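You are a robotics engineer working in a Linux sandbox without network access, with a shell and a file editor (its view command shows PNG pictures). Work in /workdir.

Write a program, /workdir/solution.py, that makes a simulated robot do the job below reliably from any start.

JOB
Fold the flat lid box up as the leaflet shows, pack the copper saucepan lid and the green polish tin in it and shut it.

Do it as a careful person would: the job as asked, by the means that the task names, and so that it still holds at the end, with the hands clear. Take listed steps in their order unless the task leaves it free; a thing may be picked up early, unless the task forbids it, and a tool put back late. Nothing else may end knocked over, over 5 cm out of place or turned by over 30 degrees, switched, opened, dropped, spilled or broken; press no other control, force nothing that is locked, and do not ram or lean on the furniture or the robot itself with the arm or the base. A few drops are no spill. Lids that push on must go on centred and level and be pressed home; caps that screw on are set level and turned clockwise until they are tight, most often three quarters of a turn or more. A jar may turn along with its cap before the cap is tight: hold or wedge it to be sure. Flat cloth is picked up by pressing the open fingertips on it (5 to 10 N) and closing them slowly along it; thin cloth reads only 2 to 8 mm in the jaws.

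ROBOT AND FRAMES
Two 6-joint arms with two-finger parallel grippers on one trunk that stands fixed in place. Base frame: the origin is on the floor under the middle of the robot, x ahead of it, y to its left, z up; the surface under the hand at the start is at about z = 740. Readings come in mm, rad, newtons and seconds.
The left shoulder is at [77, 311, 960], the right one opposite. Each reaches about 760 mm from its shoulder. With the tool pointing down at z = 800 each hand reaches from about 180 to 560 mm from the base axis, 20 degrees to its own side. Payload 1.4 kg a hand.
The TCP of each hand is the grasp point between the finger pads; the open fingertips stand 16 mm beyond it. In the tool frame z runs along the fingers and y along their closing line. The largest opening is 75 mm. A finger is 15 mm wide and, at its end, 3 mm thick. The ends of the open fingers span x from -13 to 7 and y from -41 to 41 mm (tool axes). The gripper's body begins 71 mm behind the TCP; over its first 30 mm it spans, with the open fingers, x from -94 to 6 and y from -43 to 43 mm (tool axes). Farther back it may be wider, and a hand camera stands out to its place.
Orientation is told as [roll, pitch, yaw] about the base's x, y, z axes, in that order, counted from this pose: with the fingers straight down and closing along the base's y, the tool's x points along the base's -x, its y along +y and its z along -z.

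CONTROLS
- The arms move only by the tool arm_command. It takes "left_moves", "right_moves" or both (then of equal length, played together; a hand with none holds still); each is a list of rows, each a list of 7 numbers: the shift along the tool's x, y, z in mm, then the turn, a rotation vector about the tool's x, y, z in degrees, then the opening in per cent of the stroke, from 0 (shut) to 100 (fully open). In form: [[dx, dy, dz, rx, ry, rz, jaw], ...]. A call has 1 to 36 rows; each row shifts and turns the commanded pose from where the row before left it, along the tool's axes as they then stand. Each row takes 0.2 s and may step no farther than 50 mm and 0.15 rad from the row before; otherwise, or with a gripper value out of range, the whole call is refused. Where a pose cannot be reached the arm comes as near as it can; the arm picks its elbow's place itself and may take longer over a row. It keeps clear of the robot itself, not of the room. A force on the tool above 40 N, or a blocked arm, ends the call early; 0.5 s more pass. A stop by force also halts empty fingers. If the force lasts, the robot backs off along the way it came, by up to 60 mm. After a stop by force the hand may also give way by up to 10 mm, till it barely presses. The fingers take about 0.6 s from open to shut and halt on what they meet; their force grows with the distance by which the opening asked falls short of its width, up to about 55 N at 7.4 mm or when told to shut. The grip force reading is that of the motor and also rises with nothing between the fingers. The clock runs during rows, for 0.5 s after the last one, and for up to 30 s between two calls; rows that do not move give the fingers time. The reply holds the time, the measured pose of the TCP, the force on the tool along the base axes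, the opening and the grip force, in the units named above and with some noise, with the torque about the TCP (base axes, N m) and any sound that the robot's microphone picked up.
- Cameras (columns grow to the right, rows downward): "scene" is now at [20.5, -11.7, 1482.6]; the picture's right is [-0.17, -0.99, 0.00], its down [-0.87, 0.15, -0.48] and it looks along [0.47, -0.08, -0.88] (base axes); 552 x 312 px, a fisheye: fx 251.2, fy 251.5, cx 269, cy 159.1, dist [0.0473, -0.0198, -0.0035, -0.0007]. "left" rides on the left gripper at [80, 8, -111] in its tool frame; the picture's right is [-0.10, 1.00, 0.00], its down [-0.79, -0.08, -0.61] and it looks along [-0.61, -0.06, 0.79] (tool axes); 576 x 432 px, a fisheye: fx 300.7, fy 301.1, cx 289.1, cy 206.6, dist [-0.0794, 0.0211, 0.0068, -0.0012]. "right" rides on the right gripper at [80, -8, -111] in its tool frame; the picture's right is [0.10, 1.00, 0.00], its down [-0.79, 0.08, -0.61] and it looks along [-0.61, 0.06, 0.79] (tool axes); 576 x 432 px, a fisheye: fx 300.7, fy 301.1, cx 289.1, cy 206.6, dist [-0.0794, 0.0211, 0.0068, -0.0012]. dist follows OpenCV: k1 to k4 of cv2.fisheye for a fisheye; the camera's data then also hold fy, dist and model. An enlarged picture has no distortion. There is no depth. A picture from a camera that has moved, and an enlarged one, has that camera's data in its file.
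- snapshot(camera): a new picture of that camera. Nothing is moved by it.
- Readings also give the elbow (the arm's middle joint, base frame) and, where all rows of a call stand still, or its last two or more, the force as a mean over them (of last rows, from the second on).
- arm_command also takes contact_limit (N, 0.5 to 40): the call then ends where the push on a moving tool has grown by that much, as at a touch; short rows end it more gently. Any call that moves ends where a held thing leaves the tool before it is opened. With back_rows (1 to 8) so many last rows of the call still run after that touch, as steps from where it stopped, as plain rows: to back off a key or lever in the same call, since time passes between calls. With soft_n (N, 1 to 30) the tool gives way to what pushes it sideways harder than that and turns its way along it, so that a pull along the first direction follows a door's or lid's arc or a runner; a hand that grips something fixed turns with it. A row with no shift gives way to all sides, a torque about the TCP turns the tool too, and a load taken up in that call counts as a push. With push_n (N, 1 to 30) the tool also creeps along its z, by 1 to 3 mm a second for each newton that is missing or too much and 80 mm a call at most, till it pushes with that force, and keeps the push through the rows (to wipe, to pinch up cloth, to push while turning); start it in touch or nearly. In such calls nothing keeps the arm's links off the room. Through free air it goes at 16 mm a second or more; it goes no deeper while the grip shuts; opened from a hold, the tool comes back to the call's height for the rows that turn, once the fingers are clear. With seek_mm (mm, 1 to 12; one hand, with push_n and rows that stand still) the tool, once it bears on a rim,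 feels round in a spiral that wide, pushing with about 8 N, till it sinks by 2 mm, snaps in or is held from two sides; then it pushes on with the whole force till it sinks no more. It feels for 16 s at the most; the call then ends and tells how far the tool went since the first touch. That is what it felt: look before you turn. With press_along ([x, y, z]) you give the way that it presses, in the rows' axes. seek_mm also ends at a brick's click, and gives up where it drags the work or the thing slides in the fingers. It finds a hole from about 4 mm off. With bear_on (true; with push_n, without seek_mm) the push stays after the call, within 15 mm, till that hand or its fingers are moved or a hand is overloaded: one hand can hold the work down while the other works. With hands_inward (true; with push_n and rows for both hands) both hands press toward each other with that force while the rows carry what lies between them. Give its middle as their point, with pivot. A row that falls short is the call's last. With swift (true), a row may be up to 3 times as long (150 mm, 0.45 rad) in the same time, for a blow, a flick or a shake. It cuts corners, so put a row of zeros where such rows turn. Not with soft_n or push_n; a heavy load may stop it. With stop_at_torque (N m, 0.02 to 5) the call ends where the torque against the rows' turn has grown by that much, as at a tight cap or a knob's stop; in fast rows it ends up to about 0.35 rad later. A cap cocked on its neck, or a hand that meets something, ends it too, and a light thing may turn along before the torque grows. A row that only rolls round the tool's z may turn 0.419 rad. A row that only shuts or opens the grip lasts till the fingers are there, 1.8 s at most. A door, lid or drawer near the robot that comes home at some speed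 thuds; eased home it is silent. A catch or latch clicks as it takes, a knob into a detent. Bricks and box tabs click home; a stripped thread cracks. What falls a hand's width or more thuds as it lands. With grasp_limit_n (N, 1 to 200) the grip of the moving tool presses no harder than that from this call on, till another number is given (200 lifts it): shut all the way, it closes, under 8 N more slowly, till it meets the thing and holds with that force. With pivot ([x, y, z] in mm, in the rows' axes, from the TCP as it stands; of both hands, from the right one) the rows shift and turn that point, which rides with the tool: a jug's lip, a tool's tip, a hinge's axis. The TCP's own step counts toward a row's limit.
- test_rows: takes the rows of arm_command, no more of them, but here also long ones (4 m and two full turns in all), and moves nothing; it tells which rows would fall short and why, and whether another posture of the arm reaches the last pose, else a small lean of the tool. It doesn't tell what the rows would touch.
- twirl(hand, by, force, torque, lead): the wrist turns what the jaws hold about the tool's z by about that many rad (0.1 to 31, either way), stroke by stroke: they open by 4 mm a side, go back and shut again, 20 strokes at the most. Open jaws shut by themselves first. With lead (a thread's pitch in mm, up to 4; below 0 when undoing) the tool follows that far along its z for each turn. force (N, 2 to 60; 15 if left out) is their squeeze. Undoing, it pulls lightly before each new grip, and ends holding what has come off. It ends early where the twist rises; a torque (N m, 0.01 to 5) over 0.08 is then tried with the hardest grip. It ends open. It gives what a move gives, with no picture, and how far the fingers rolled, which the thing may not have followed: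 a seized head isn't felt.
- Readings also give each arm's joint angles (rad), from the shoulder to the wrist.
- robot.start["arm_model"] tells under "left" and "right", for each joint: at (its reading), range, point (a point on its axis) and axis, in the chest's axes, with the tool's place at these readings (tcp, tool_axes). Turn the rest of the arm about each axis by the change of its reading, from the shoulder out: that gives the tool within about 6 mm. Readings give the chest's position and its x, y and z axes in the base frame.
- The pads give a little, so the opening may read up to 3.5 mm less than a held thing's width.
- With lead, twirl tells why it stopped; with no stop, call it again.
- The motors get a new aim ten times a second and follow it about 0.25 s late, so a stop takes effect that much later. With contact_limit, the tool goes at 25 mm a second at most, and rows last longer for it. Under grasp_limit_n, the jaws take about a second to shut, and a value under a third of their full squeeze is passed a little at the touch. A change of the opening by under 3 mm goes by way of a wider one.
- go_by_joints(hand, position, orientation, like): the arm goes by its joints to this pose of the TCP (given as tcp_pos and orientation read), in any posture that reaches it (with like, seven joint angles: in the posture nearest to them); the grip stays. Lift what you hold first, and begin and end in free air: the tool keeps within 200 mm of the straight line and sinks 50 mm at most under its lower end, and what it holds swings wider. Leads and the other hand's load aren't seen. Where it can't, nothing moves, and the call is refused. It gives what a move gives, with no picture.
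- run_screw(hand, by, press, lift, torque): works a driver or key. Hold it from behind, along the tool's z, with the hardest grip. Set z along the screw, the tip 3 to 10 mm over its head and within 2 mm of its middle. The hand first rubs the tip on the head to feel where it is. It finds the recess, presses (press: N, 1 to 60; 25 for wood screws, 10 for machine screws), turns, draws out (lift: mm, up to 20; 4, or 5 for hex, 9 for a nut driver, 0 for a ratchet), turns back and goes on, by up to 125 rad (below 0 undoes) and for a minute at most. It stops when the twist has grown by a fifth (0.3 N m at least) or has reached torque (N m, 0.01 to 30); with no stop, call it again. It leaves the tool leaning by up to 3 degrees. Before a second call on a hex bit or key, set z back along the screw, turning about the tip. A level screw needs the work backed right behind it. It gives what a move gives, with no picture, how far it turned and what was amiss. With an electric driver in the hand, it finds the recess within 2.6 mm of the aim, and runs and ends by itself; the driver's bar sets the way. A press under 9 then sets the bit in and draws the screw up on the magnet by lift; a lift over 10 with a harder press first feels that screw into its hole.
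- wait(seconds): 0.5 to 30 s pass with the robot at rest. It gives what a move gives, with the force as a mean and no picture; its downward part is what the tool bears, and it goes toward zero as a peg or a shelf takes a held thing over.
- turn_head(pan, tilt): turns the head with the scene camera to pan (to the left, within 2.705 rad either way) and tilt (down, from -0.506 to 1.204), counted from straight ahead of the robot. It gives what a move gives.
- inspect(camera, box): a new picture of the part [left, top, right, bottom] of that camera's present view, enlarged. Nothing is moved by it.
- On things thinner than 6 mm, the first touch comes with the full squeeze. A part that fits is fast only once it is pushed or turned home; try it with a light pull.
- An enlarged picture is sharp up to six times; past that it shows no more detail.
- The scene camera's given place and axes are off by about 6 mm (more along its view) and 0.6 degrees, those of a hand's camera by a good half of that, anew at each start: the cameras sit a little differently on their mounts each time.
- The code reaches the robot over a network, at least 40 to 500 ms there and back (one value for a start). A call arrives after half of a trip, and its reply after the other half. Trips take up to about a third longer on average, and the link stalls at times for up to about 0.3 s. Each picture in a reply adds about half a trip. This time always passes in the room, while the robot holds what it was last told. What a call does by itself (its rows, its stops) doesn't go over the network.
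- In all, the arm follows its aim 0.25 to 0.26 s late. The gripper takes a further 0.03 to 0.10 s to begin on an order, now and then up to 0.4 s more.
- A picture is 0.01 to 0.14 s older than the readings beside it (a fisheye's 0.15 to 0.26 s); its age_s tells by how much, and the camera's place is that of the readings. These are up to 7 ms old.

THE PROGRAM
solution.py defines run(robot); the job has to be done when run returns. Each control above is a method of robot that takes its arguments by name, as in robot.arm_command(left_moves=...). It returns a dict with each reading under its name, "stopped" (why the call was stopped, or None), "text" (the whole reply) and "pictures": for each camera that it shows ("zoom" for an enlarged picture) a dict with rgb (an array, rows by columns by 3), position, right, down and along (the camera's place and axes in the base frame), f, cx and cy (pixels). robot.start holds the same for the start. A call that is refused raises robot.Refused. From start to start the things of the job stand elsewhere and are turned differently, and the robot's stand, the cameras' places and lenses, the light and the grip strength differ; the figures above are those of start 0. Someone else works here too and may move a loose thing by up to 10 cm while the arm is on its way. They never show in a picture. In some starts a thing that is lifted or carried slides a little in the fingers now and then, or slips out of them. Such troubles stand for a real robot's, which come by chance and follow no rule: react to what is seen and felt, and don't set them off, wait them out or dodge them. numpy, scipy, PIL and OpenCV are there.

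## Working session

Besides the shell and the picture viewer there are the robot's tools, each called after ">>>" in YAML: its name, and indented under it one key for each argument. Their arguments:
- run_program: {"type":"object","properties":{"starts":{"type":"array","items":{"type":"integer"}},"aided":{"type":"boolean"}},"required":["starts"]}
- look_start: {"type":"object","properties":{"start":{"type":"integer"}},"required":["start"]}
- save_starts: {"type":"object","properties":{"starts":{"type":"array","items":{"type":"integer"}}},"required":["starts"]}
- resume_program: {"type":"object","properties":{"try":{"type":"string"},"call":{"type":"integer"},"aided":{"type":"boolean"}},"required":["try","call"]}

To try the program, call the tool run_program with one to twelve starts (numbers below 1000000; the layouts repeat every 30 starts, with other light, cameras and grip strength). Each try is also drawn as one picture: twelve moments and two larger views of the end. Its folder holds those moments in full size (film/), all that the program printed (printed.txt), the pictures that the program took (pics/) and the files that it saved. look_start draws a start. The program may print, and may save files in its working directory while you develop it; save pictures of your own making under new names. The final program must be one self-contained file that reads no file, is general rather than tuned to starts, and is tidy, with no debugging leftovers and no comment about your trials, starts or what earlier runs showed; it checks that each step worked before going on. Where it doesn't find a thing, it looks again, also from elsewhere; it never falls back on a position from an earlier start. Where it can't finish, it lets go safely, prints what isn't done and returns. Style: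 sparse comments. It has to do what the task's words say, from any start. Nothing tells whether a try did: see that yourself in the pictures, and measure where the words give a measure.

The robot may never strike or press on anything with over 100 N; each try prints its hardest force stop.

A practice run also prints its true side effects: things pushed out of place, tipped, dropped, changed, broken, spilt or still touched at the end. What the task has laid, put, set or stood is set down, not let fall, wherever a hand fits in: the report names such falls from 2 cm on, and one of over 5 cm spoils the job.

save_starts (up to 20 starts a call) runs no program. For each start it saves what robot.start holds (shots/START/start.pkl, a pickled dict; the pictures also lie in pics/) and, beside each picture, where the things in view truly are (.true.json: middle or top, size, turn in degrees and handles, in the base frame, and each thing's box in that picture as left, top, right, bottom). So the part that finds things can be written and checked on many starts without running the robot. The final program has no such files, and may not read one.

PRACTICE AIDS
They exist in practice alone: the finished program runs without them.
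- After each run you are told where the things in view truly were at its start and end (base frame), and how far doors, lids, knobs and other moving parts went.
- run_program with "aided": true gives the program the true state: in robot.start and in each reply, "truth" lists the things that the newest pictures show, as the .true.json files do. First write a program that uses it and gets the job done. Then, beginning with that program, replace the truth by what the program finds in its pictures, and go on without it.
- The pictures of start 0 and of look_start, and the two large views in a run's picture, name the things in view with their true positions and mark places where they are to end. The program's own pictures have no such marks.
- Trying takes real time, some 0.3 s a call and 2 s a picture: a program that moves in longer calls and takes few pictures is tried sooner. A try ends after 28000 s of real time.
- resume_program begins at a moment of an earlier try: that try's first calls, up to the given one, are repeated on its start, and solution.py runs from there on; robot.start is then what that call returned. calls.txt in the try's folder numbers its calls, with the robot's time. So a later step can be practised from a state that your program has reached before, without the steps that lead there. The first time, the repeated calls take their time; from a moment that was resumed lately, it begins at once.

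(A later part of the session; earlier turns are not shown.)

```bash
cd /workdir && cat src/ops.py
```

```text
class Hands:
    """Plays way points that are given in the frame of the box."""

    def __init__(self, job):
        self.job, self.arms = job, job.arms
        self.droop = dict.fromkeys(HANDS, 0.0)

    def point(self, hand, point):
        return in_room(self.job.place, hand, point[0] + self.droop[hand] * Z, *point[1:])

    def note_droop(self, hands):
        for h in hands:
            self.droop[h] += 0.7 * (np.clip(self.arms.aim(h)[0][2] - self.arms.tip(h)[0][2], -4, 12) - self.droop[h])

    def reach(self, **points):
        self.arms.travel(**{h: self.point(h, p) for h, p in points.items()})
        self.note_droop(points)

    def hover(self, hand, point):
        self.go(settle=1, **{hand: [point]})
        self.note_droop([hand])

    def look(self):
        self.job.look_again()

    def go(self, **ways):
        self.arms.play(**{k: [self.point(k, p) for p in way] if k in HANDS else way for k, way in ways.items()})

    def trim(self, hand, point, times=1, settle=0):
        """Make up for what the soft arm has given way."""
        for _ in range(times):
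            miss = in_room(self.job.place, hand, *point[:3])[0] - self.arms.tip(hand)[0]
            self.arms.play(speed=50, settle=settle, **{hand: [self.arms.shifted(hand, np.clip(miss, (-10, -10, -4), 10))]})

    def press(self, hand, newtons):
        return self.arms.press(hand, newtons)

    def grips(self, hand, least, most):
        opening = self.arms.now[hand + '_opening']
        if not least <= opening <= most:
            raise Missed(f'the {hand} hand holds {opening} mm')
        return opening

    def clicked(self):
        return self.arms.clicked

    def move_to(self, place):
        self.job.place = place


class Rehearsal:
    """Stands in for Hands and only notes where they would go."""

    def __init__(self, operation):
        self.script = [{}]
        operation(self)
        del self.script[0]

    def reach(self, **points):
        self.script.append({**self.script[-1], **points})

    def look(self):
        pass

    def go(self, **ways):
        ways = {h: ways[h] for h in HANDS if h in ways}
        for i in range(max(map(len, ways.values()))):
            self.reach(**{h: way[min(i, len(way) - 1)] for h, way in ways.items()})

    def trim(self, hand, point, times=1, settle=0):
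        self.reach(**{hand: point})

    hover = trim

    def press(self, hand, newtons):
        return 0

    def grips(self, hand, least, most):
        return (least + most) / 2

    def clicked(self):
        return True

    def move_to(self, place):
        pass


def pin(m, hand, u, v, axes, newtons=15):
    m.go(**{hand: [pin_point(u, v, axes, w) for w in (90, 17, 8, 3, 0)] + [pin_point(u, v, axes, 0, newtons * k) for k in (0.25, 0.5, 0.75)]})
    m.press(hand, newtons)


def unpin(m, hand, u, v, axes):
    m.go(**{hand: [pin_point(u, v, axes, w) for w in (3, 100)]})


def prise(m, s, hand, axes):
    """Pinch a flat side's edge against a fingertip that presses the base down, and roll it up off the table."""
    point = functools.partial(pinch_point, (157 * s, -45 * SIGN[hand]), s * X, axes)
    m.reach(**{hand: point(-3, lift=80)})
    m.look()
    m.hover(hand, point(-3, lift=12))
    for roll in (14, 18):
        m.go(**{hand: [point(-3, lift=w) for w in (5, 5, 1)] + [point(-3, press=n) for n in (5, 10, 15)]})
        sunk = m.press(hand, 19)
        m.go(settle=3, grasp_limit_n=13, **{hand: [point(-3, 70, -sunk, 15, 48)]})
        width = m.grips(hand, 45, 75)
        m.go(settle=8, **{hand: [point(r, width, -sunk, 15, 48) for r in np.linspace(0, roll, 8)]})
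        m.go(**{hand: [point(roll, width, -sunk, 12), point(0, lift=2), point(-3, lift=5)]})
    m.go(grasp_limit_n=200, **{hand: [point(-3, lift=80)]})


def fold_side(m, s, hand, flat, roll, lean, yaw):
    g, other = SIGN[hand], OTHER[hand]
    point = functools.partial(stroke_point, s, -42 * g, tool(yaw * g, 25 if yaw > 0 else 12, -90 * g), roll)
    holder = -10 * s, 22 * g, tool(-90 * g, 42, 90 * g)
    if flat:
        prise(m, s, hand, tool(yaw * g, lean, -90 * g))
    m.reach(**{hand: point(0, radius=64, lift=80)})
    m.look()
    m.reach(**{other: pin_point(*holder, 90)})
    pin(m, other, *holder, 17)
    m.hover(hand, point(0, radius=64, lift=12))
    m.go(**{hand: [point(0, radius=64, lift=w) for w in (5, 1)] + [point(0), point(0, push=6)]})
    m.go(**{hand: [point(a, push=6.5, bend=a / 10) for a in (4, 8, 14, 20, 28, 35)]
            + [point(50, 60, 54, push=3, bend=3.5), point(70, 40, 50, bend=4), point(90, 22, 46, bend=4.5)]})
    m.go(**{hand: [point(a, 22, 43, 1.5, bend=a / 22) for a in (105, 120, 135)]})
    m.trim(hand, point(140, 22, 42, 1.5), 2, 8)
    m.go(**{hand: [point(90, 22, 48), point(65, 22, 62), point(65, 22, 62, 45)]})
    unpin(m, other, *holder)


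def fold_ears(m, t, sides):
    hand = 'left' if t > 0 else 'right'
    holder = 0, -50 * t, tool(90 * t, 30, -90 * t)
    m.reach(**{hand: ear_point(sides[0], t, -28, 50, 70)})
    m.look()
    m.reach(**{OTHER[hand]: pin_point(*holder, 90)})
    pin(m, OTHER[hand], *holder)
    for s in sides:
        point = functools.partial(ear_point, s, t)
        m.go(speed=120, **{hand: [point(-28, 50, 70), point(-28, 50)] + [point(a, bend=a / 70) for a in (0, 25, 50, 75, 100, 115, 125)]})
        m.trim(hand, point(135), 2, 7)
        m.go(**{hand: [point(100), point(60), point(60, lift=70)]})
    unpin(m, OTHER[hand], *holder)


def take_side(m, hand, s, angle=74):
    grip = functools.partial(side_grip, hand, s, angle=angle)
    m.reach(**{hand: grip(50, 70)})
    m.look()
    m.go(settle=2, **{hand: [grip(50), grip(50), grip(0)]})
    m.grips(hand, 1, 5)
    return grip


def leave_side(m, hand, s, angle=74):
    m.go(**{hand: [side_grip(hand, s, *how, angle=angle) for how in ((0,), (50,), (50,), (50, 70))]})


def raise_front(m, curl):
    """Lift the blank by a side, slide a finger under its front end and wipe the front wall up."""
    grip, under = take_side(m, 'left', -1), 104 if curl < 20 else 47
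    m.reach(right=wall_point(0, 132, 50, 60))
    m.go(speed=100, left=[grip(0, 42)], right=[wall_point(0, 132, 50, 20)])
    m.hover('right', wall_point(0, 132, 50, 9))
    m.grips('left', 1, 5)
    m.go(speed=60, right=[wall_point(0, 130, 50, 5), wall_point(0, under, 50, 5, 1)])
    m.go(speed=40, left=[grip(0, 3), grip(0, 0, 6), grip(0, 0, 12)])
    m.go(speed=80, right=[wall_point(a, min(r, under), lean, 0, 0, b) for a, r, lean, b in ((10, 102, 50, 0.5), (20, 100, 50, 1), (30, 92, 50, 1.5), (40, 70, 48, 2.5), (48, 50, 44, 3.5))])
    m.go(speed=80, right=[wall_point(a, 47, lean, 0, 0, b) for a, lean, b in ((60, 38, 4), (75, 30, 4.5), (90, 25, 5))])
    m.trim('right', wall_point(90, 47, 25), 2, 5)
    m.go(right=[wall_point(65, 55, 25), wall_point(45, 70, 35), wall_point(50, 135, 35)])
    leave_side(m, 'left', -1)


def curl_wall(m, grip):
    """Push the straight wall upright and its inner part on over the ears."""
    axes = tool(0, 35, -90)
    m.reach(right=(vec(20, -205, 120), axes, 0))
    m.hover('right', (vec(20, -195, 65), axes, 0))
    m.go(speed=80, right=[(vec(20, -150, 68), axes, 0), (vec(20, -120, 85), tool(0, 30, -90), 0), roll_point(0, 25, 0, 32, 2)])
    m.go(speed=80, left=[grip(0, 0, 12, angle=90)])
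    m.go(speed=80, right=[roll_point(a, 25 - a / 6, 0, 34, 2 + a / 35) for a in (25, 50, 75)])
    m.trim('right', roll_point(75, 12, 0, 34))
    m.go(speed=50, right=[roll_point(75, 12 * (1 - k), 75 * k, 34, 4) for k in (0.2, 0.4, 0.6, 0.8, 1)])
    m.go(speed=50, right=[roll_point(a, 0, 75, 36, 4.5) for a in (90, 105, 120)])
    m.go(speed=50, grasp_limit_n=18, right=[roll_point(a, 0, opening, 37, 4.5) for a, opening in ((126, 64), (130, 54), (132, 46))])


def catch_wall(m, grip, front):
    """Push a wall that is curled already upright from behind, and come down on its inner part."""
    m.reach(right=drawn_back(wall_point(front - 15, 60, 50), 80))
    m.hover('right', wall_point(front - 15, 60, 50))
    m.go(speed=80, right=[wall_point(front - 10, 44, 50), wall_point(max(front, 50), 42, 50, bend=1)])
    m.go(speed=80, left=[grip(0, 0, 12, angle=90)])
    m.go(speed=60, right=[wall_point(a, 42, 50, bend=a / 20) for a in (65, 78, 90)])
    m.go(speed=60, grasp_limit_n=18, right=[wall_pinch(*how) for how in ((60, 44, 50, 5), (52, 43, 42, 5), (46, 42, 34, 4), (42, 41, 20, 2), (42, 34, 0, -1))])


def roll_front(m, front, curl):
    """Bring the inner wall over the ears and pinch it against the front wall, rocking the hand if its tabs jam on the base."""
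    grip = take_side(m, 'left', -1)
    m.go(left=[grip(0, 0, 6), grip(0, 0, 12)])
    if curl < 50:
        curl_wall(m, grip)
    else:
        catch_wall(m, grip, front)
    m.go(speed=70, settle=2, right=[wall_pinch(opening, w, 0, push) for opening, w, push in ((38, 30, -2), (34, 24, -1), (30, 19, 0), (26, 15, 0), (21, 13, 0))])
    m.grips('right', 14, 29)
    for roll in (0, 8, -6, 8, -8):
        m.go(speed=30, settle=4, grasp_limit_n=200, right=[(vec(20, -81, 15), tool(0, roll, 90), 0, -3 * Z)])
        if m.grips('right', 6, 29) < 12:
            break
    m.go(right=[(vec(20, -83, 16), tool(0), 0, -5 * Z)])
    leave_side(m, 'left', -1, 90)
    seat_tabs(m, 20, 17)


def seat_tabs(m, u, w):
    """Pinch the double wall, so that its tabs stand over their slots, and roll the hand to drag them in."""
    m.go(grasp_limit_n=32, settle=4, right=[(vec(u, -83, w), tool(0), 0)])
    m.grips('right', 7, 12)
    m.go(speed=30, settle=6, right=[(vec(u, -83, w), tool(0), 0, -8 * Z)]
         + [(vec(u, -83 - 0.3 * r, w - r / 6), tool(0, r, 90), 0, -15 * Z) for r in range(0, 28, 3)])
    m.go(grasp_limit_n=200, right=[(vec(u, -86, 20), tool(0, 20, 90), 45), (vec(u, -75, 28), tool(0), 75), (vec(u, -75, 100), tool(0), 75)])


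def lock_front(m, again):
    """Press on the wall's top till the tabs click, then on its inner edge to send them right home."""
    def point(w, press=0, lean=10):
        return vec(0, -81, w), tool(90, lean, -90), 0, -press * Z
    if again:
        m.reach(right=wall_grip(50, 70))
        m.look()
        m.go(right=[wall_grip(50, -2)])
        seat_tabs(m, 0, 22)
    m.reach(right=point(100))
    m.look()
    m.hover('right', point(70))
    m.go(speed=30, settle=4, right=[point(61), point(58, 2), point(58, 6), point(57, 12), point(57, 17), point(57, 21)])
    if m.clicked():
        m.go(speed=30, settle=4, right=[point(57, 21, lean) for lean in (6, 2, -2, -6)])
        m.go(right=[point(57, 8, -6), point(60, 0, -6)])
    m.go(right=[point(64), point(100)])


def take_wall(m, press=12):
    m.reach(right=wall_grip(50, 70))
    m.look()
    m.go(settle=2, right=[wall_grip(50), wall_grip(50), wall_grip()])
    m.grips('right', 6, 12)
    if press:
        m.go(right=[wall_grip(press=press / 2), wall_grip(press=press)])
    return wall_grip


def leave_wall(m):
    m.go(right=[wall_grip(), wall_grip(50), wall_grip(50), wall_grip(50, 70)])


def crease_back_ears(m, sides):
    """Bend the back ears so far that they stay out of the back wall's way."""
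    take_wall(m)
    m.reach(left=ear_point(sides[0], 1, 45, lift=70))
    for s in sides:
        point = functools.partial(ear_point, s, 1)
        m.go(speed=120, left=[point(45, lift=70), point(45)] + [point(a, bend=a / 70) for a in (75, 100, 120, 140, 155)])
        m.trim('left', point(165), 2, 7)
        m.go(left=[point(135), point(100), point(70), point(70, lift=70)])
    leave_wall(m)


def raise_lid(m, back, lid):
    """Take the flap, tipping the box if it lies low, and crease the back wall and then the lid."""
    low = on_lid(back, lid, 185)[2] < 75
    take_wall(m, 0)
    if low:
        tilt = 17 - 0.72 * back - 0.55 * lid
        m.reach(left=flap_grip(20, 0, 12, 75, 75))
        m.go(settle=3, right=[wall_grip(0, 4), wall_grip(0, 4, tilt=tilt)])
        back, lid = 17, 7
    else:
        m.reach(left=flap_grip(back, lid, 0, 75, 60))
    m.go(speed=100, left=[flap_grip(back, lid, 0, 75)])
    m.go(right=[wall_grip(0, 4 * low), wall_grip(), wall_grip(press=12)])
    m.go(settle=2, left=[flap_grip(back, lid, 0)])
    m.grips('left', 1, 5)
    m.go(settle=15, left=[flap_grip(*how) for how in ((36, 20, 0), (46, 28, 0), (56, 34, -5), (66, 38, -14))])
    m.go(settle=15, left=[flap_grip(*how) for how in ((52, 52, -16), (38, 68, -18), (23, 90, -22))])
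    m.go(left=[flap_grip(*how) for how in ((24, 70, -12), (24, 58, -5), (24, 48, 0))])
    m.go(left=[flap_grip(24, 48, 0, 75), flap_grip(24, 48, 0, 75, 40), flap_grip(18, 30, 0, 75, 60)])
    leave_wall(m)


def fold_wing(m, s, back, lid, angle):
    point = functools.partial(wing_grip, back, lid, s)
    take_wall(m)
    m.reach(left=behind(point(angle, 75, 100)))
    m.go(left=[point(angle, 75, 100), point(angle, 75)])
    m.go(settle=2, left=[point(angle)])
    m.grips('left', 1, 5)
    m.go(settle=18, left=[point(a) for a in range(20, 161, 20) if a > angle])
    m.go(left=[point(a) for a in (140, 120, 100, 88)] + [point(88, 20), point(88, 20), point(88, 20, 100), behind(point(88, 20, 110))])
    leave_wall(m)


def fold_flap(m, back, lid, angle):
    point = functools.partial(flap_grip, slant=37, u=10)
    start, end = vec(back, lid, angle), vec(0, 35, 137)
    take_wall(m)
    m.reach(left=behind(point(back, lid, 0, 75, 80)))
    m.go(left=[point(back, lid, 0, 75, 80), point(*start, 75, 50), point(*start, 75)])
    m.go(settle=2, left=[point(*start)])
    m.grips('left', 1, 5)
    m.go(settle=15, left=[point(*(start + (end - start) * k)) for k in (0.2, 0.4, 0.6, 0.8, 1)])
    m.go(left=[point(4, 42, 105), point(7, 50, 77), point(7, 50, 77, 30), point(7, 50, 77, 30, 55), point(10, 60, 20, 30, 90)])
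    leave_wall(m)


def close_lid(m, back, lid):
    """Push the lid over until its wings are between the sides and hold it ajar."""
    m.reach(left=lid_push(back, lid, 12, 0, 0, 130, 110), right=front_stop(30, 60))
    m.look()
    m.go(right=[front_stop(30)], left=[lid_push(back, lid, 12, 0, 0, 50, 15)])
    m.go(speed=90, right=[front_stop(2)], left=[lid_push(back, lid, 12, 0, 0, 30), lid_push(back, lid, 12, 0)])
    m.go(speed=70, left=[lid_push(max(back, 30), 50, 12, 10, 2), lid_push(max(back, 55), 52, 12, 25, 3.5)], right=[front_stop(push=n) for n in (1.5, 3)])
    m.go(speed=50, left=[lid_push(78, 53, 16, 42, 4.5), lid_push(88, 56, 28, 55, 5)], right=[front_stop(push=4)])
    m.go(speed=50, left=[lid_push(88, 60, 45, 70, 4), lid_push(88, 64, 52, 75, 3)], right=[front_stop(push=2)], settle=5)
    m.go(right=[front_stop(40), front_stop(70, 70), flap_hold(23, 35, 29, above=40)])
    m.look()
    m.go(speed=80, right=[flap_hold(23, 35, 29)])
    m.go(speed=120, left=[lid_push(90, 62, 25, 75, 0, 7, 14), back_stop(12, 45)])
    tuck_flap(m)


def tuck_flap(m):
    """With one finger on the lid, push the flap in behind the front wall with the other, and press the lid home."""
    m.go(speed=120, left=[back_stop(12), back_stop(4)])
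    m.go(speed=50, right=[flap_hold(23, 58, 29), flap_hold(23, 70, 29, push=2)], left=[back_stop(4), back_stop(4, push=1)])
    m.go(speed=50, right=[flap_hold(23, 80, 29, push=4)], left=[back_stop(4, push=3)], settle=2)
    m.go(speed=40, right=[flap_hold(17, 80, 29, push=4)])
    m.go(speed=40, right=[flap_hold(12, 80, 25, push=4)])
    m.go(speed=40, right=[flap_hold(12, 70, 21), flap_hold(11, 50, 18)], left=[back_stop(4)])
    m.go(speed=40, right=[flap_hold(8, 35, 8), flap_hold(2, 30, -5)], left=[back_stop(6)])
    m.go(speed=40, right=[flap_hold(0, 30, -8, press=7)], settle=15)
    m.go(speed=60, right=[flap_hold(0, 30, -8, 10), flap_hold(0, 30, -8, 80)], left=[back_stop(10), back_stop(20, 80)])


def shift_by_side(m, hand, s, place):
    grip = take_side(m, hand, s, 88)
    m.go(**{hand: [grip(0, 2)]})
    m.move_to(place)
    m.go(speed=80, settle=1, **{hand: [grip(0, 2)]})
    leave_side(m, hand, s, 88)


def shift_by_wall(m, place):
    take_wall(m, 0)
    m.go(right=[wall_grip(0, 3)])
    m.move_to(place)
    m.go(speed=80, settle=1, right=[wall_grip(0, 3)])
    leave_wall(m)


def pack(m, item, over):
    """Bring a held item in over the walls, at first as high as `over`, and set it down on the base."""
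    def point(lift, opening=0, out=0):
        return vec(item.seat[0], item.seat[1] - SIGN[item.hand] * out, item.grip + 3 + lift), tool(item.yaw), opening
    m.reach(**{item.hand: point(over, out=item.approach)})
    m.go(speed=150, **{item.hand: [point(over, out=item.approach / 2), point(68)]})
    m.grips(item.hand, item.width - 8, item.width + 5)
    m.trim(item.hand, point(68))
    m.go(speed=80, settle=1, **{item.hand: [point(w) for w in (14, 8, 4, 1, 0)]})
    m.go(settle=1, **{item.hand: [point(0, item.width + 14)]})
    m.go(speed=120, **{item.hand: [point(85, item.width + 14), point(over, item.width + 14, item.approach / 2)]})
```

```bash
cd /workdir && cat src/job.py src/aid.py src/dev.py
```

```text
class Unfinished(Exception):
    """The job cannot be taken any further."""


SIDES = {1: '+', -1: '-'}


class Job:
    def __init__(self, robot):
        self.robot = robot
        self.arms = Arms(robot)
        self.eyes = Eyes(robot, self.arms)
        self.angles = dict.fromkeys(PANELS, 0.0)
        self.place = self.room = None
        self.pressed = False

    def park(self):
        self.arms.travel(**{h: (vec(250, -530 * SIGN[h], 950), tool(-30 * SIGN[h]), 100) for h in HANDS})

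    def back_off(self):
        """Let go of everything and draw both hands back along their fingers."""
        for away, up in ((0, 0), (45, 0), (15, 50)):
            ways = {}
            for h in HANDS:
                tip, axes = self.arms.tip(h)
                if abs(tip[1]) < 480 or tip[2] < TABLE + 150:
                    ways[h] = [(tip - away * axes[:, 2] + up * Z, axes, min(100, self.arms.now[h + '_opening'] / 0.75 + 55 * (away == 0)))]
            if ways:
                with contextlib.suppress(Stopped):
                    self.arms.play(speed=80, settle=2, grasp_limit_n=200, **ways)

    def survey(self):
        self.park()
        self.robot.turn_head(pan=0.1, tilt=1.1)
        score, place = find_flat(self.eyes.look('scene'))
        cam = self.eyes.zoom(flat_outline(*place)[0])
        x, support = fit_flat(cam, place, vec(5, 5, 8, 0.5, 0.5, 0.5, 50, 50, 20), (20, 12, 6, 3, 3))
        self.eyes.mount['scene'], self.place = x[:6], place + x[6:]
        self.room = Room(self.eyes.correct('scene', self.eyes.picture))
        say('blank', round(score, 2), self.place, support, x[:6], self.room.edge)

    def calibrate(self, hand):
        s, views = SIGN[hand], []
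        middle = vec(np.clip(self.place[0], 350, 420), np.clip(self.place[1], -40, 20) + (90 if hand == 'left' else 0), TABLE)
        for x, y, z, yaw, lean, toward in ((-20, -70, 90, -45, 10, -130), (0, -40, 100, 0, 40, -90), (30, 0, 100, 35, 25, -140),
                                           (0, -50, 100, 90, 25, -150), (-30, -70, 90, 80, 5, -90), (-20, -30, 110, 10, 5, -130)):
            point = middle + vec(x, s * y, z), tool(s * yaw, lean, s * toward), 100
            self.arms.travel(**{hand: point})
            views.append(self.eyes.sight_blank(hand, self.place))
        self.park()
        self.look_again(3)
        views = [v for v in views if v]
        e = self.eyes.calibrate(hand, views)
        say(hand, len(views), round(e, 2), np.degrees(self.arms.error[hand][:6]), self.arms.error[hand][6:], self.eyes.mount[hand])

    def observe(self):
        self.eyes.zoom(corners(self.place, self.angles), 14)

    def look_again(self, allowed=15):
        before = self.place
        self.observe()
        if np.linalg.norm((self.place - before) * vec(1, 1, 2.5)) > allowed:
            raise Missed('the box has moved')

    def find(self, item):
        for lookout in (None, (330, 330), (400, 520), (330, 100)):
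            if lookout:
                self.arms.travel(**{item.hand: (vec(lookout[0], -SIGN[item.hand] * lookout[1], 960), tool(0), 100)})
            for camera in ('scene', item.hand):
                found = spot(self.eyes.look(camera), item, self.room.grey)
                if found is not None:
                    return found
        raise Unfinished(f'the {item.name} is nowhere to be seen')

    def in_box_frame(self, xy, place=None):
        place = self.place if place is None else place
        return (xy - place[:2]) @ turn(Z, place[2])[:2, :2]

    def pick(self, item, xy):
        """Grip an item from as upright as the reach allows; tells the way point of the grip."""
        hand, arms = item.hand, self.arms
        for _ in range(3):
            tip = vec(*xy, TABLE + item.grip)
            bearing = math.degrees(math.atan2(*(tip - arm_base(hand))[1::-1]))
            leans = [tool(bearing, lean, bearing + 180) for lean in (0, 10, 20, 30, 38, 44, 49)]
            axes = next((R for R in leans if min(leeway(hand, tip - d * R[:, 2], R) for d in (0, 70)) > 10), leans[-1])
            arms.travel(**{hand: (tip - 70 * axes[:, 2], axes, 100)})
            seen = spot(self.eyes.look(hand), item, self.room.grey)
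            say(item.name, xy, seen, self.robot.truth.get(('green ' if item is TIN else 'copper ') + item.name, {}).get('centre'))
            if seen is None:
                raise Missed(f'the {item.name} is not under the hand')
            moved, xy = np.linalg.norm(seen - xy), seen
            if moved < 20:
                break
        tip = vec(*xy, TABLE + item.grip) + (3 * axes[:, 0] + 8 * axes[:, 2]) * vec(1, 1, 0)
        arms.play(speed=120, **{hand: [(tip - 22 * axes[:, 2], axes, 100)]})
        tip += np.clip(arms.aim(hand)[0] - arms.tip(hand)[0], -6, 6)
        arms.play(speed=50, settle=3, **{hand: [(tip, axes, 100), (tip, axes, 100), (tip, axes, 0)]})
        say('grip', arms.now[hand + '_opening'], arms.tip(hand)[0], arms.now[hand + '_ft_force'])
        Hands(self).grips(hand, item.width - 8, item.width + 5)
        return tip, axes

    def set_aside(self, item, xy, goal):
        hand, arms = item.hand, self.arms
        tip, axes = self.pick(item, xy)
        there, free = vec(*goal, tip[2]), (item.width + 20) / 0.75
        arms.play(speed=100, **{hand: [(tip + 10 * Z, axes, 0), (there + 10 * Z, axes, 0), (there + 4 * Z, axes, 0), (there, axes, 0)]})
        arms.play(speed=100, **{hand: [(there, axes, free), (there, axes, free), (there - 70 * axes[:, 2], axes, free)]})

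    def make_room(self, places):
        """Move the items out of the way of the box and the hands."""
        for item in (PAN_LID, TIN):
            def in_the_way(xy, margin=0):
                return any((abs(self.in_box_frame(xy, p) - vec(0, 52)) < vec(170, 312) + item.radius + margin).all() for p in places)
            xy = self.find(item)
            if in_the_way(xy):
                goal = vec(np.clip(xy[0], self.room.edge + 90, 500), xy[1])
                while in_the_way(goal, 60) and -440 < goal[1] < 580:
                    goal[1] -= 10 * SIGN[item.hand]
                self.set_aside(item, xy, goal)
                self.park()

    def handles(self):
        """The ways in which the box can be moved as it now is."""
        if self.wall_stands():
            return [shift_by_wall]
        return [functools.partial(shift_by_side, hand=h, s=s) for s, tag in SIDES.items() for h in HANDS if self.angles['side' + tag] > 60]

    def plan(self, script):
        """Where the box should stand for these way points, and the move that takes it there."""
        outline = corners(vec(0, 0, 0), self.angles)
        score, ease, place = self.room.best(self.place[None], np.zeros(1), script, outline)
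        move = None
        for handle in self.handles():
            steps = Rehearsal(functools.partial(handle, place=None)).script
            if self.room.reachable(self.place[None], steps)[0] < 0 or min(self.room.ease(self.place, step) for step in steps) < -3:
                continue
            costs = 6 + np.linalg.norm((PLACES - self.place) * vec(0.02, 0.02, 0.08), axis=1)
            found = self.room.best(PLACES, costs, script + steps, outline, score)
            if found:
                score, ease, place = found
                move = functools.partial(handle, place=place)
        say('plan', self.place, '->', place, round(ease), move and [v for k, v in move.keywords.items() if k != 'place'])
        return score, place, move

    def stage(self, operation):
        script = Rehearsal(operation).script
        for _ in range(3):
            _, place, move = self.plan(script)
            if self.angles['lid'] < 25:
                self.make_room(np.linspace(self.place, place, 4)[1:])
            if move is None:
                return
            move(Hands(self))
            self.park()
            self.observe()

    def carry_out(self, operation, **how):
        operation = functools.partial(operation, **how)
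        self.stage(operation)
        operation(Hands(self))

    def until(self, name, done, action, tries=4):
        """Repeat an action until a look at the box shows it done."""
        for attempt in range(tries):
            if done():
                return
            say('>>', name, attempt)
            try:
                action(attempt)
                self.park()
            except Missed as why:
                say('MISSED', name, why)
                self.back_off()
                self.park()
            self.observe()
            mark(self, name.replace(' ', '_') + str(attempt))
        if not done():
            raise Unfinished(name)

    def under(self, panel, degrees):
        return [s for s, tag in SIDES.items() if self.angles[panel + tag] < degrees]

    def fold_a_side(self, attempt):
        """Choose the side, the hand and its posture: the more upright for prising and the more rolled for the stroke, the better."""
        choices = [dict(s=s, hand=h, flat=self.angles['side' + SIDES[s]] < 14, roll=roll, lean=lean, yaw=yaw)
                   for roll, lean, yaw in ((12, 4, 90), (12, 0, -90), (12, 24, 90), (3, 24, 90)) for s in self.under('side', 66) for h in HANDS[::-1]]
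        scores = []
        for how in choices:
            scores.append(self.plan(Rehearsal(functools.partial(fold_side, **how)).script)[0])
            if scores[-1] > 6:
                break
        say(choices[np.argmax(scores)])
        self.carry_out(fold_side, **choices[np.argmax(scores)])

    def wall_stands(self):
        return self.angles['front'] > 75 and self.angles['top'] + self.angles['inner'] > 150

    def build_front(self, attempt):
        front, curl = self.angles['front'], self.angles['top'] + self.angles['inner']
        if self.wall_stands():
            self.carry_out(lock_front, again=self.pressed)
            self.pressed = True
        else:
            self.pressed = self.arms.clicked = False
            self.carry_out(*(raise_front,) if front < 22 else (functools.partial(roll_front, front=front),), curl=curl)

    def packed(self, item):
        return (abs(self.in_box_frame(self.find(item)) - vec(0, 2)) < vec(95, 76) - item.radius).all()

    def put_in(self, item):
        over = corners(self.place, self.angles)[:, 2].max() - TABLE + 18 if item is PAN_LID else 72
        operation = functools.partial(pack, item=item, over=over)
        self.stage(operation)
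        xy = self.find(item)
        if np.linalg.norm(xy - arm_base(item.hand)[:2]) > 455:
            self.set_aside(item, xy, vec(440, -440 * SIGN[item.hand] if item is PAN_LID else -330))
            xy = self.find(item)
        tip, axes = self.pick(item, xy)
        self.arms.play(speed=150, **{item.hand: [(tip + (over + 3) * Z, axes, 0)]})
        Hands(self).grips(item.hand, item.width - 8, item.width + 5)
        operation(Hands(self))

    def work(self):
        a, do = self.angles, self.carry_out
        if self.room is None:
            self.survey()
            for hand in HANDS:
                self.until(hand + ' eye', self.arms.error[hand].any if 0 else lambda: self.arms.error[hand].any(), lambda n: self.calibrate(hand))
        self.until('sides', lambda: not self.under('side', 66), self.fold_a_side, 12)
        for t, ear in ((-1, 'front ear'), (1, 'back ear')):
            self.until(ear + 's', lambda: not self.under(ear, 62), lambda n: do(fold_ears, t=t, sides=self.under(ear, 62)))
        self.until('front wall', lambda: self.wall_stands() and self.pressed and self.arms.clicked, self.build_front, 10)
        self.until('back ears again', lambda: not self.under('back ear', 85), lambda n: do(crease_back_ears, sides=self.under('back ear', 85)))
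        if a['flap'] < 70:
            self.until('lid', lambda: a['back'] + a['lid'] > 62, lambda n: do(raise_lid, back=a['back'], lid=a['lid']))
        for s, tag in SIDES.items():
            self.until('wing' + tag, lambda: a['wing' + tag] > 84, lambda n: do(fold_wing, s=s, back=a['back'], lid=a['lid'], angle=a['wing' + tag]))
        self.until('flap', lambda: a['flap'] > 73, lambda n: do(fold_flap, back=a['back'], lid=a['lid'], angle=a['flap']))
        for item in (PAN_LID, TIN):
            self.until(item.name, lambda: self.packed(item), lambda n: self.put_in(item))
        self.until('shut', lambda: a['back'] + a['lid'] > 176, lambda n: do(close_lid, back=a['back'], lid=a['lid']), 1)


NAMES = {'side-': 'left side', 'side+': 'right side', 'front ear-': 'left front ear', 'front ear+': 'right front ear', 'back ear-': 'left back ear', 'back ear+': 'right back ear', 'front': 'front wall', 'top': 'wall top', 'inner': 'inner wall', 'back': 'back wall', 'lid': 'lid', 'wing-': 'left lid wing', 'wing+': 'right lid wing', 'flap': 'lid flap'}
_play, _observe, _find = Arms.play, Job.observe, Job.find


def _logged_play(self, *a, **k):
    _play(self, *a, **k)
    who = __import__('sys')._getframe(1)
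    if who.f_back.f_code.co_name != 'park' and who.f_back.f_code.co_name != 'calibrate':
        while who.f_code.co_name in ('go', 'reach', 'travel', 'trim', 'press'): who = who.f_back
        show(self, who.f_code.co_name, *[h for h in HANDS if h in k])


def _true_observe(self):
    _observe(self)
    if 'flat lid box' not in self.robot.fresh: self.eyes.look('scene')
    T = self.robot.truth; true = vec(*T['flat lid box']['centre'][:2], T['flat lid box']['yaw'])
    if not hasattr(self, 'off'): self.off = (self.place - true) * (not self.arms.error['left'].any())
    self.place = true + self.off
    self.angles.update({k: T['flat lid box ' + n]['now'] for k, n in NAMES.items() if 'flat lid box ' + n in T})


def _true_packed(self, item):
    cam = self.eyes.zoom(corners(self.place, self.angles), 14)
    t = self.robot.truth.get(('green ' if item is TIN else 'copper ') + item.name)
    say('packed?', spot(cam, item, self.room.grey), t['centre'], t['tilt'])
    return (abs(self.in_box_frame(vec(*t['centre'][:2]) + self.off[:2]) - vec(0, 2)) < vec(95, 76) - item.radius).all()


Arms.play = _logged_play


import pickle, time as _time
np.set_printoptions(precision=1, suppress=True, linewidth=200)
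_OUT = open('out.txt', 'w')
SHORT = {'left side': 'S-', 'right side': 'S+', 'left front ear': 'FE-', 'right front ear': 'FE+', 'left back ear': 'BE-', 'right back ear': 'BE+', 'front wall': 'FW', 'wall top': 'WT', 'inner wall': 'IW', 'back wall': 'BW', 'lid': 'LID', 'left lid wing': 'W-', 'right lid wing': 'W+', 'lid flap': 'FL'}


def say(*a):
    print(*a, file=_OUT, flush=True)


class Logged:
    def __init__(self, robot):
        self._r = robot; self.start = robot.start; self.Refused = robot.Refused; self.log = []; self.n = 0; self.t0 = _time.time()
        self.truth = {}; self.take(robot.start)

    def take(self, r):
        self.fresh = {t['name']: t for t in r.get('truth') or []}
        t = self.fresh.get('flat lid box lid')
        if t and 'flat lid box back wall' not in self.fresh and 'flat lid box' in self.truth:
            b = self.fresh.get('flat lid box', self.truth['flat lid box']); c = turn(Z, -b['yaw']) @ (vec(*t['centre']) - vec(*b['centre'][:2], TABLE))
            self.fresh['flat lid box back wall'] = {'now': min(np.arange(-10, 100, 0.5), key=lambda k: np.linalg.norm(on_lid(k, t['now'], 81.5) - c))}
        self.truth.update(self.fresh)

    def __getattr__(self, name):
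        def f(**kw):
            r = getattr(self._r, name)(**kw)
            self.n += 1
            self.take(r)
            self.log.append((name, kw, {**r, 'n': self.n, 'known': {k: t.get('now', [*t.get('centre', [0, 0, 0]), t.get('yaw')]) for k, t in self.truth.items()}, 'fresh': list(self.fresh),
                                        'cal': bool(JOB) and r.get('pictures') and pickle.loads(pickle.dumps((JOB[0].arms.error, JOB[0].eyes.mount, JOB[0].place, JOB[0].angles, {k: v for k, v in JOB[0].arms.now.items() if k not in ('pictures', 'truth', 'text')})))}))
            if name in ('arm_command', 'go_by_joints', 'wait'):
                extra = r['text'].split('head pan, tilt')[-1].split('\n')[1:]
                extra += [f'{k}: {v}' for k, v in r.items() if 'sound' in k or 'heard' in k]
                extra = [e for e in extra if 'stops so far' not in e]
                if extra: say('   !', self.n, ' | '.join(extra)[:300])
            return r
        return f

    def angles(self):
        b = self.truth.get('flat lid box', {})
        return (f"| {b['centre'][0]:.0f},{b['centre'][1]:.0f},{b['centre'][2] - 741:.0f} y{b['yaw']:.0f} t{b['tilt']} " if b else '') + ' '.join(f"{s}={self.fresh['flat lid box ' + n]['now']:.0f}" for n, s in SHORT.items() if abs(self.fresh.get('flat lid box ' + n, {}).get('now', 0)) > 1.5)

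    def save(self):
        pickle.dump(self.log, open('log.pkl', 'wb'))
        say('real time', _time.time() - self.t0, 'calls', self.n)


def show(a, tag, *hands):
    s = ''
    b = a.robot.truth.get('flat lid box'); place = vec(*b['centre'][:2], b['yaw']) + getattr(JOB[0], 'off', 0) if b else JOB[0].place
    for h in hands:
        p, R = a.tip(h); B = turn(Z, place[2]).T
        s += f" {h[0]} at {B @ (p - vec(*place[:2], TABLE))} o{a.now[h + '_opening']:.1f} g{a.now[h + '_gripper_force']:.0f} err {(B @ (p - a.aim(h)[0])).round()} F {(B @ a.now[h + '_ft_force']).round()}"
    g = gap(*[arm_balls(h, *a.aim(h)) for h in HANDS])
    say(a.robot.n, tag, ' '.join(s.replace('. ', ' ').replace('.]', ']').replace('[ ', '[').split()), f'gap{g:.0f}' if g < 60 else '', changed(a.robot.angles()))


def changed(s, last=[set()]):
    w = s.split(); out = ' '.join(x for x in w if x not in last[0] or x == '|'); last[0] = set(w); return out


JOB = []


def mark(job, name):
    """Save the program's state so that resume_program can go on from this call."""
    strip = lambda o: {k: v for k, v in vars(o).items() if k not in ('robot', 'arms', 'eyes', 'picture')}
    strip0 = strip
    strip = lambda o: {k: ('OBJ', type(v).__name__, {a: (b * 0 if a in ('rgb', 'hidden') else b) for a, b in vars(v).items()}) if type(v).__name__ in ('Camera', 'Room') else v for k, v in strip0(o).items()}
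    pickle.dump((strip(job), strip(job.arms), strip(job.eyes), job.robot.n, job.robot.truth), open(f'state_{name}.pkl', 'wb'))
    say('== MARK', name, 'call', job.robot.n, 'time', job.arms.now['time'], job.robot.angles())


def restore(robot, blob):
    import base64, zlib
    now = robot.wait(seconds=0.5)
    j, a, e, robot.n, t = min((pickle.loads(zlib.decompress(base64.b64decode(b))) for b in blob), key=lambda s: sum(abs(vec(*s[1]['now'][h + '_joint angles']) - now[h + '_joint angles']).sum() for h in HANDS))
    robot.n += 1
    j, a, e = [{k: _obj(v) for k, v in d.items()} for d in (j, a, e)]
    robot.truth = {**t, **robot.truth}
    job, arms, eyes = Job.__new__(Job), Arms.__new__(Arms), Eyes.__new__(Eyes)
    vars(job).update(j, robot=robot, arms=arms, eyes=eyes); vars(arms).update(a, robot=robot); vars(eyes).update(e, robot=robot, arms=arms)
    return job


def _obj(v):
    if not (isinstance(v, tuple) and v and isinstance(v[0], str) and v[0] == 'OBJ'): return v
    k = globals()[v[1]]; c = k.__new__(k); vars(c).update(v[2]); return c


def run(robot):
    import traceback
    robot = Logged(robot); job = None
    try:
        job = restore(robot, STATE) if 'STATE' in globals() else Job(robot)
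        JOB.append(job); go(job, job.arms, robot)
    except Exception:
        say(''.join(traceback.format_exc().splitlines(True)[-1:]), [f.lineno for f in traceback.extract_tb(__import__('sys').exc_info()[2])])
        if job: show(job.arms, 'crash', *HANDS)
    finally:
        if job: mark(job, 'end')
        robot.save()
```

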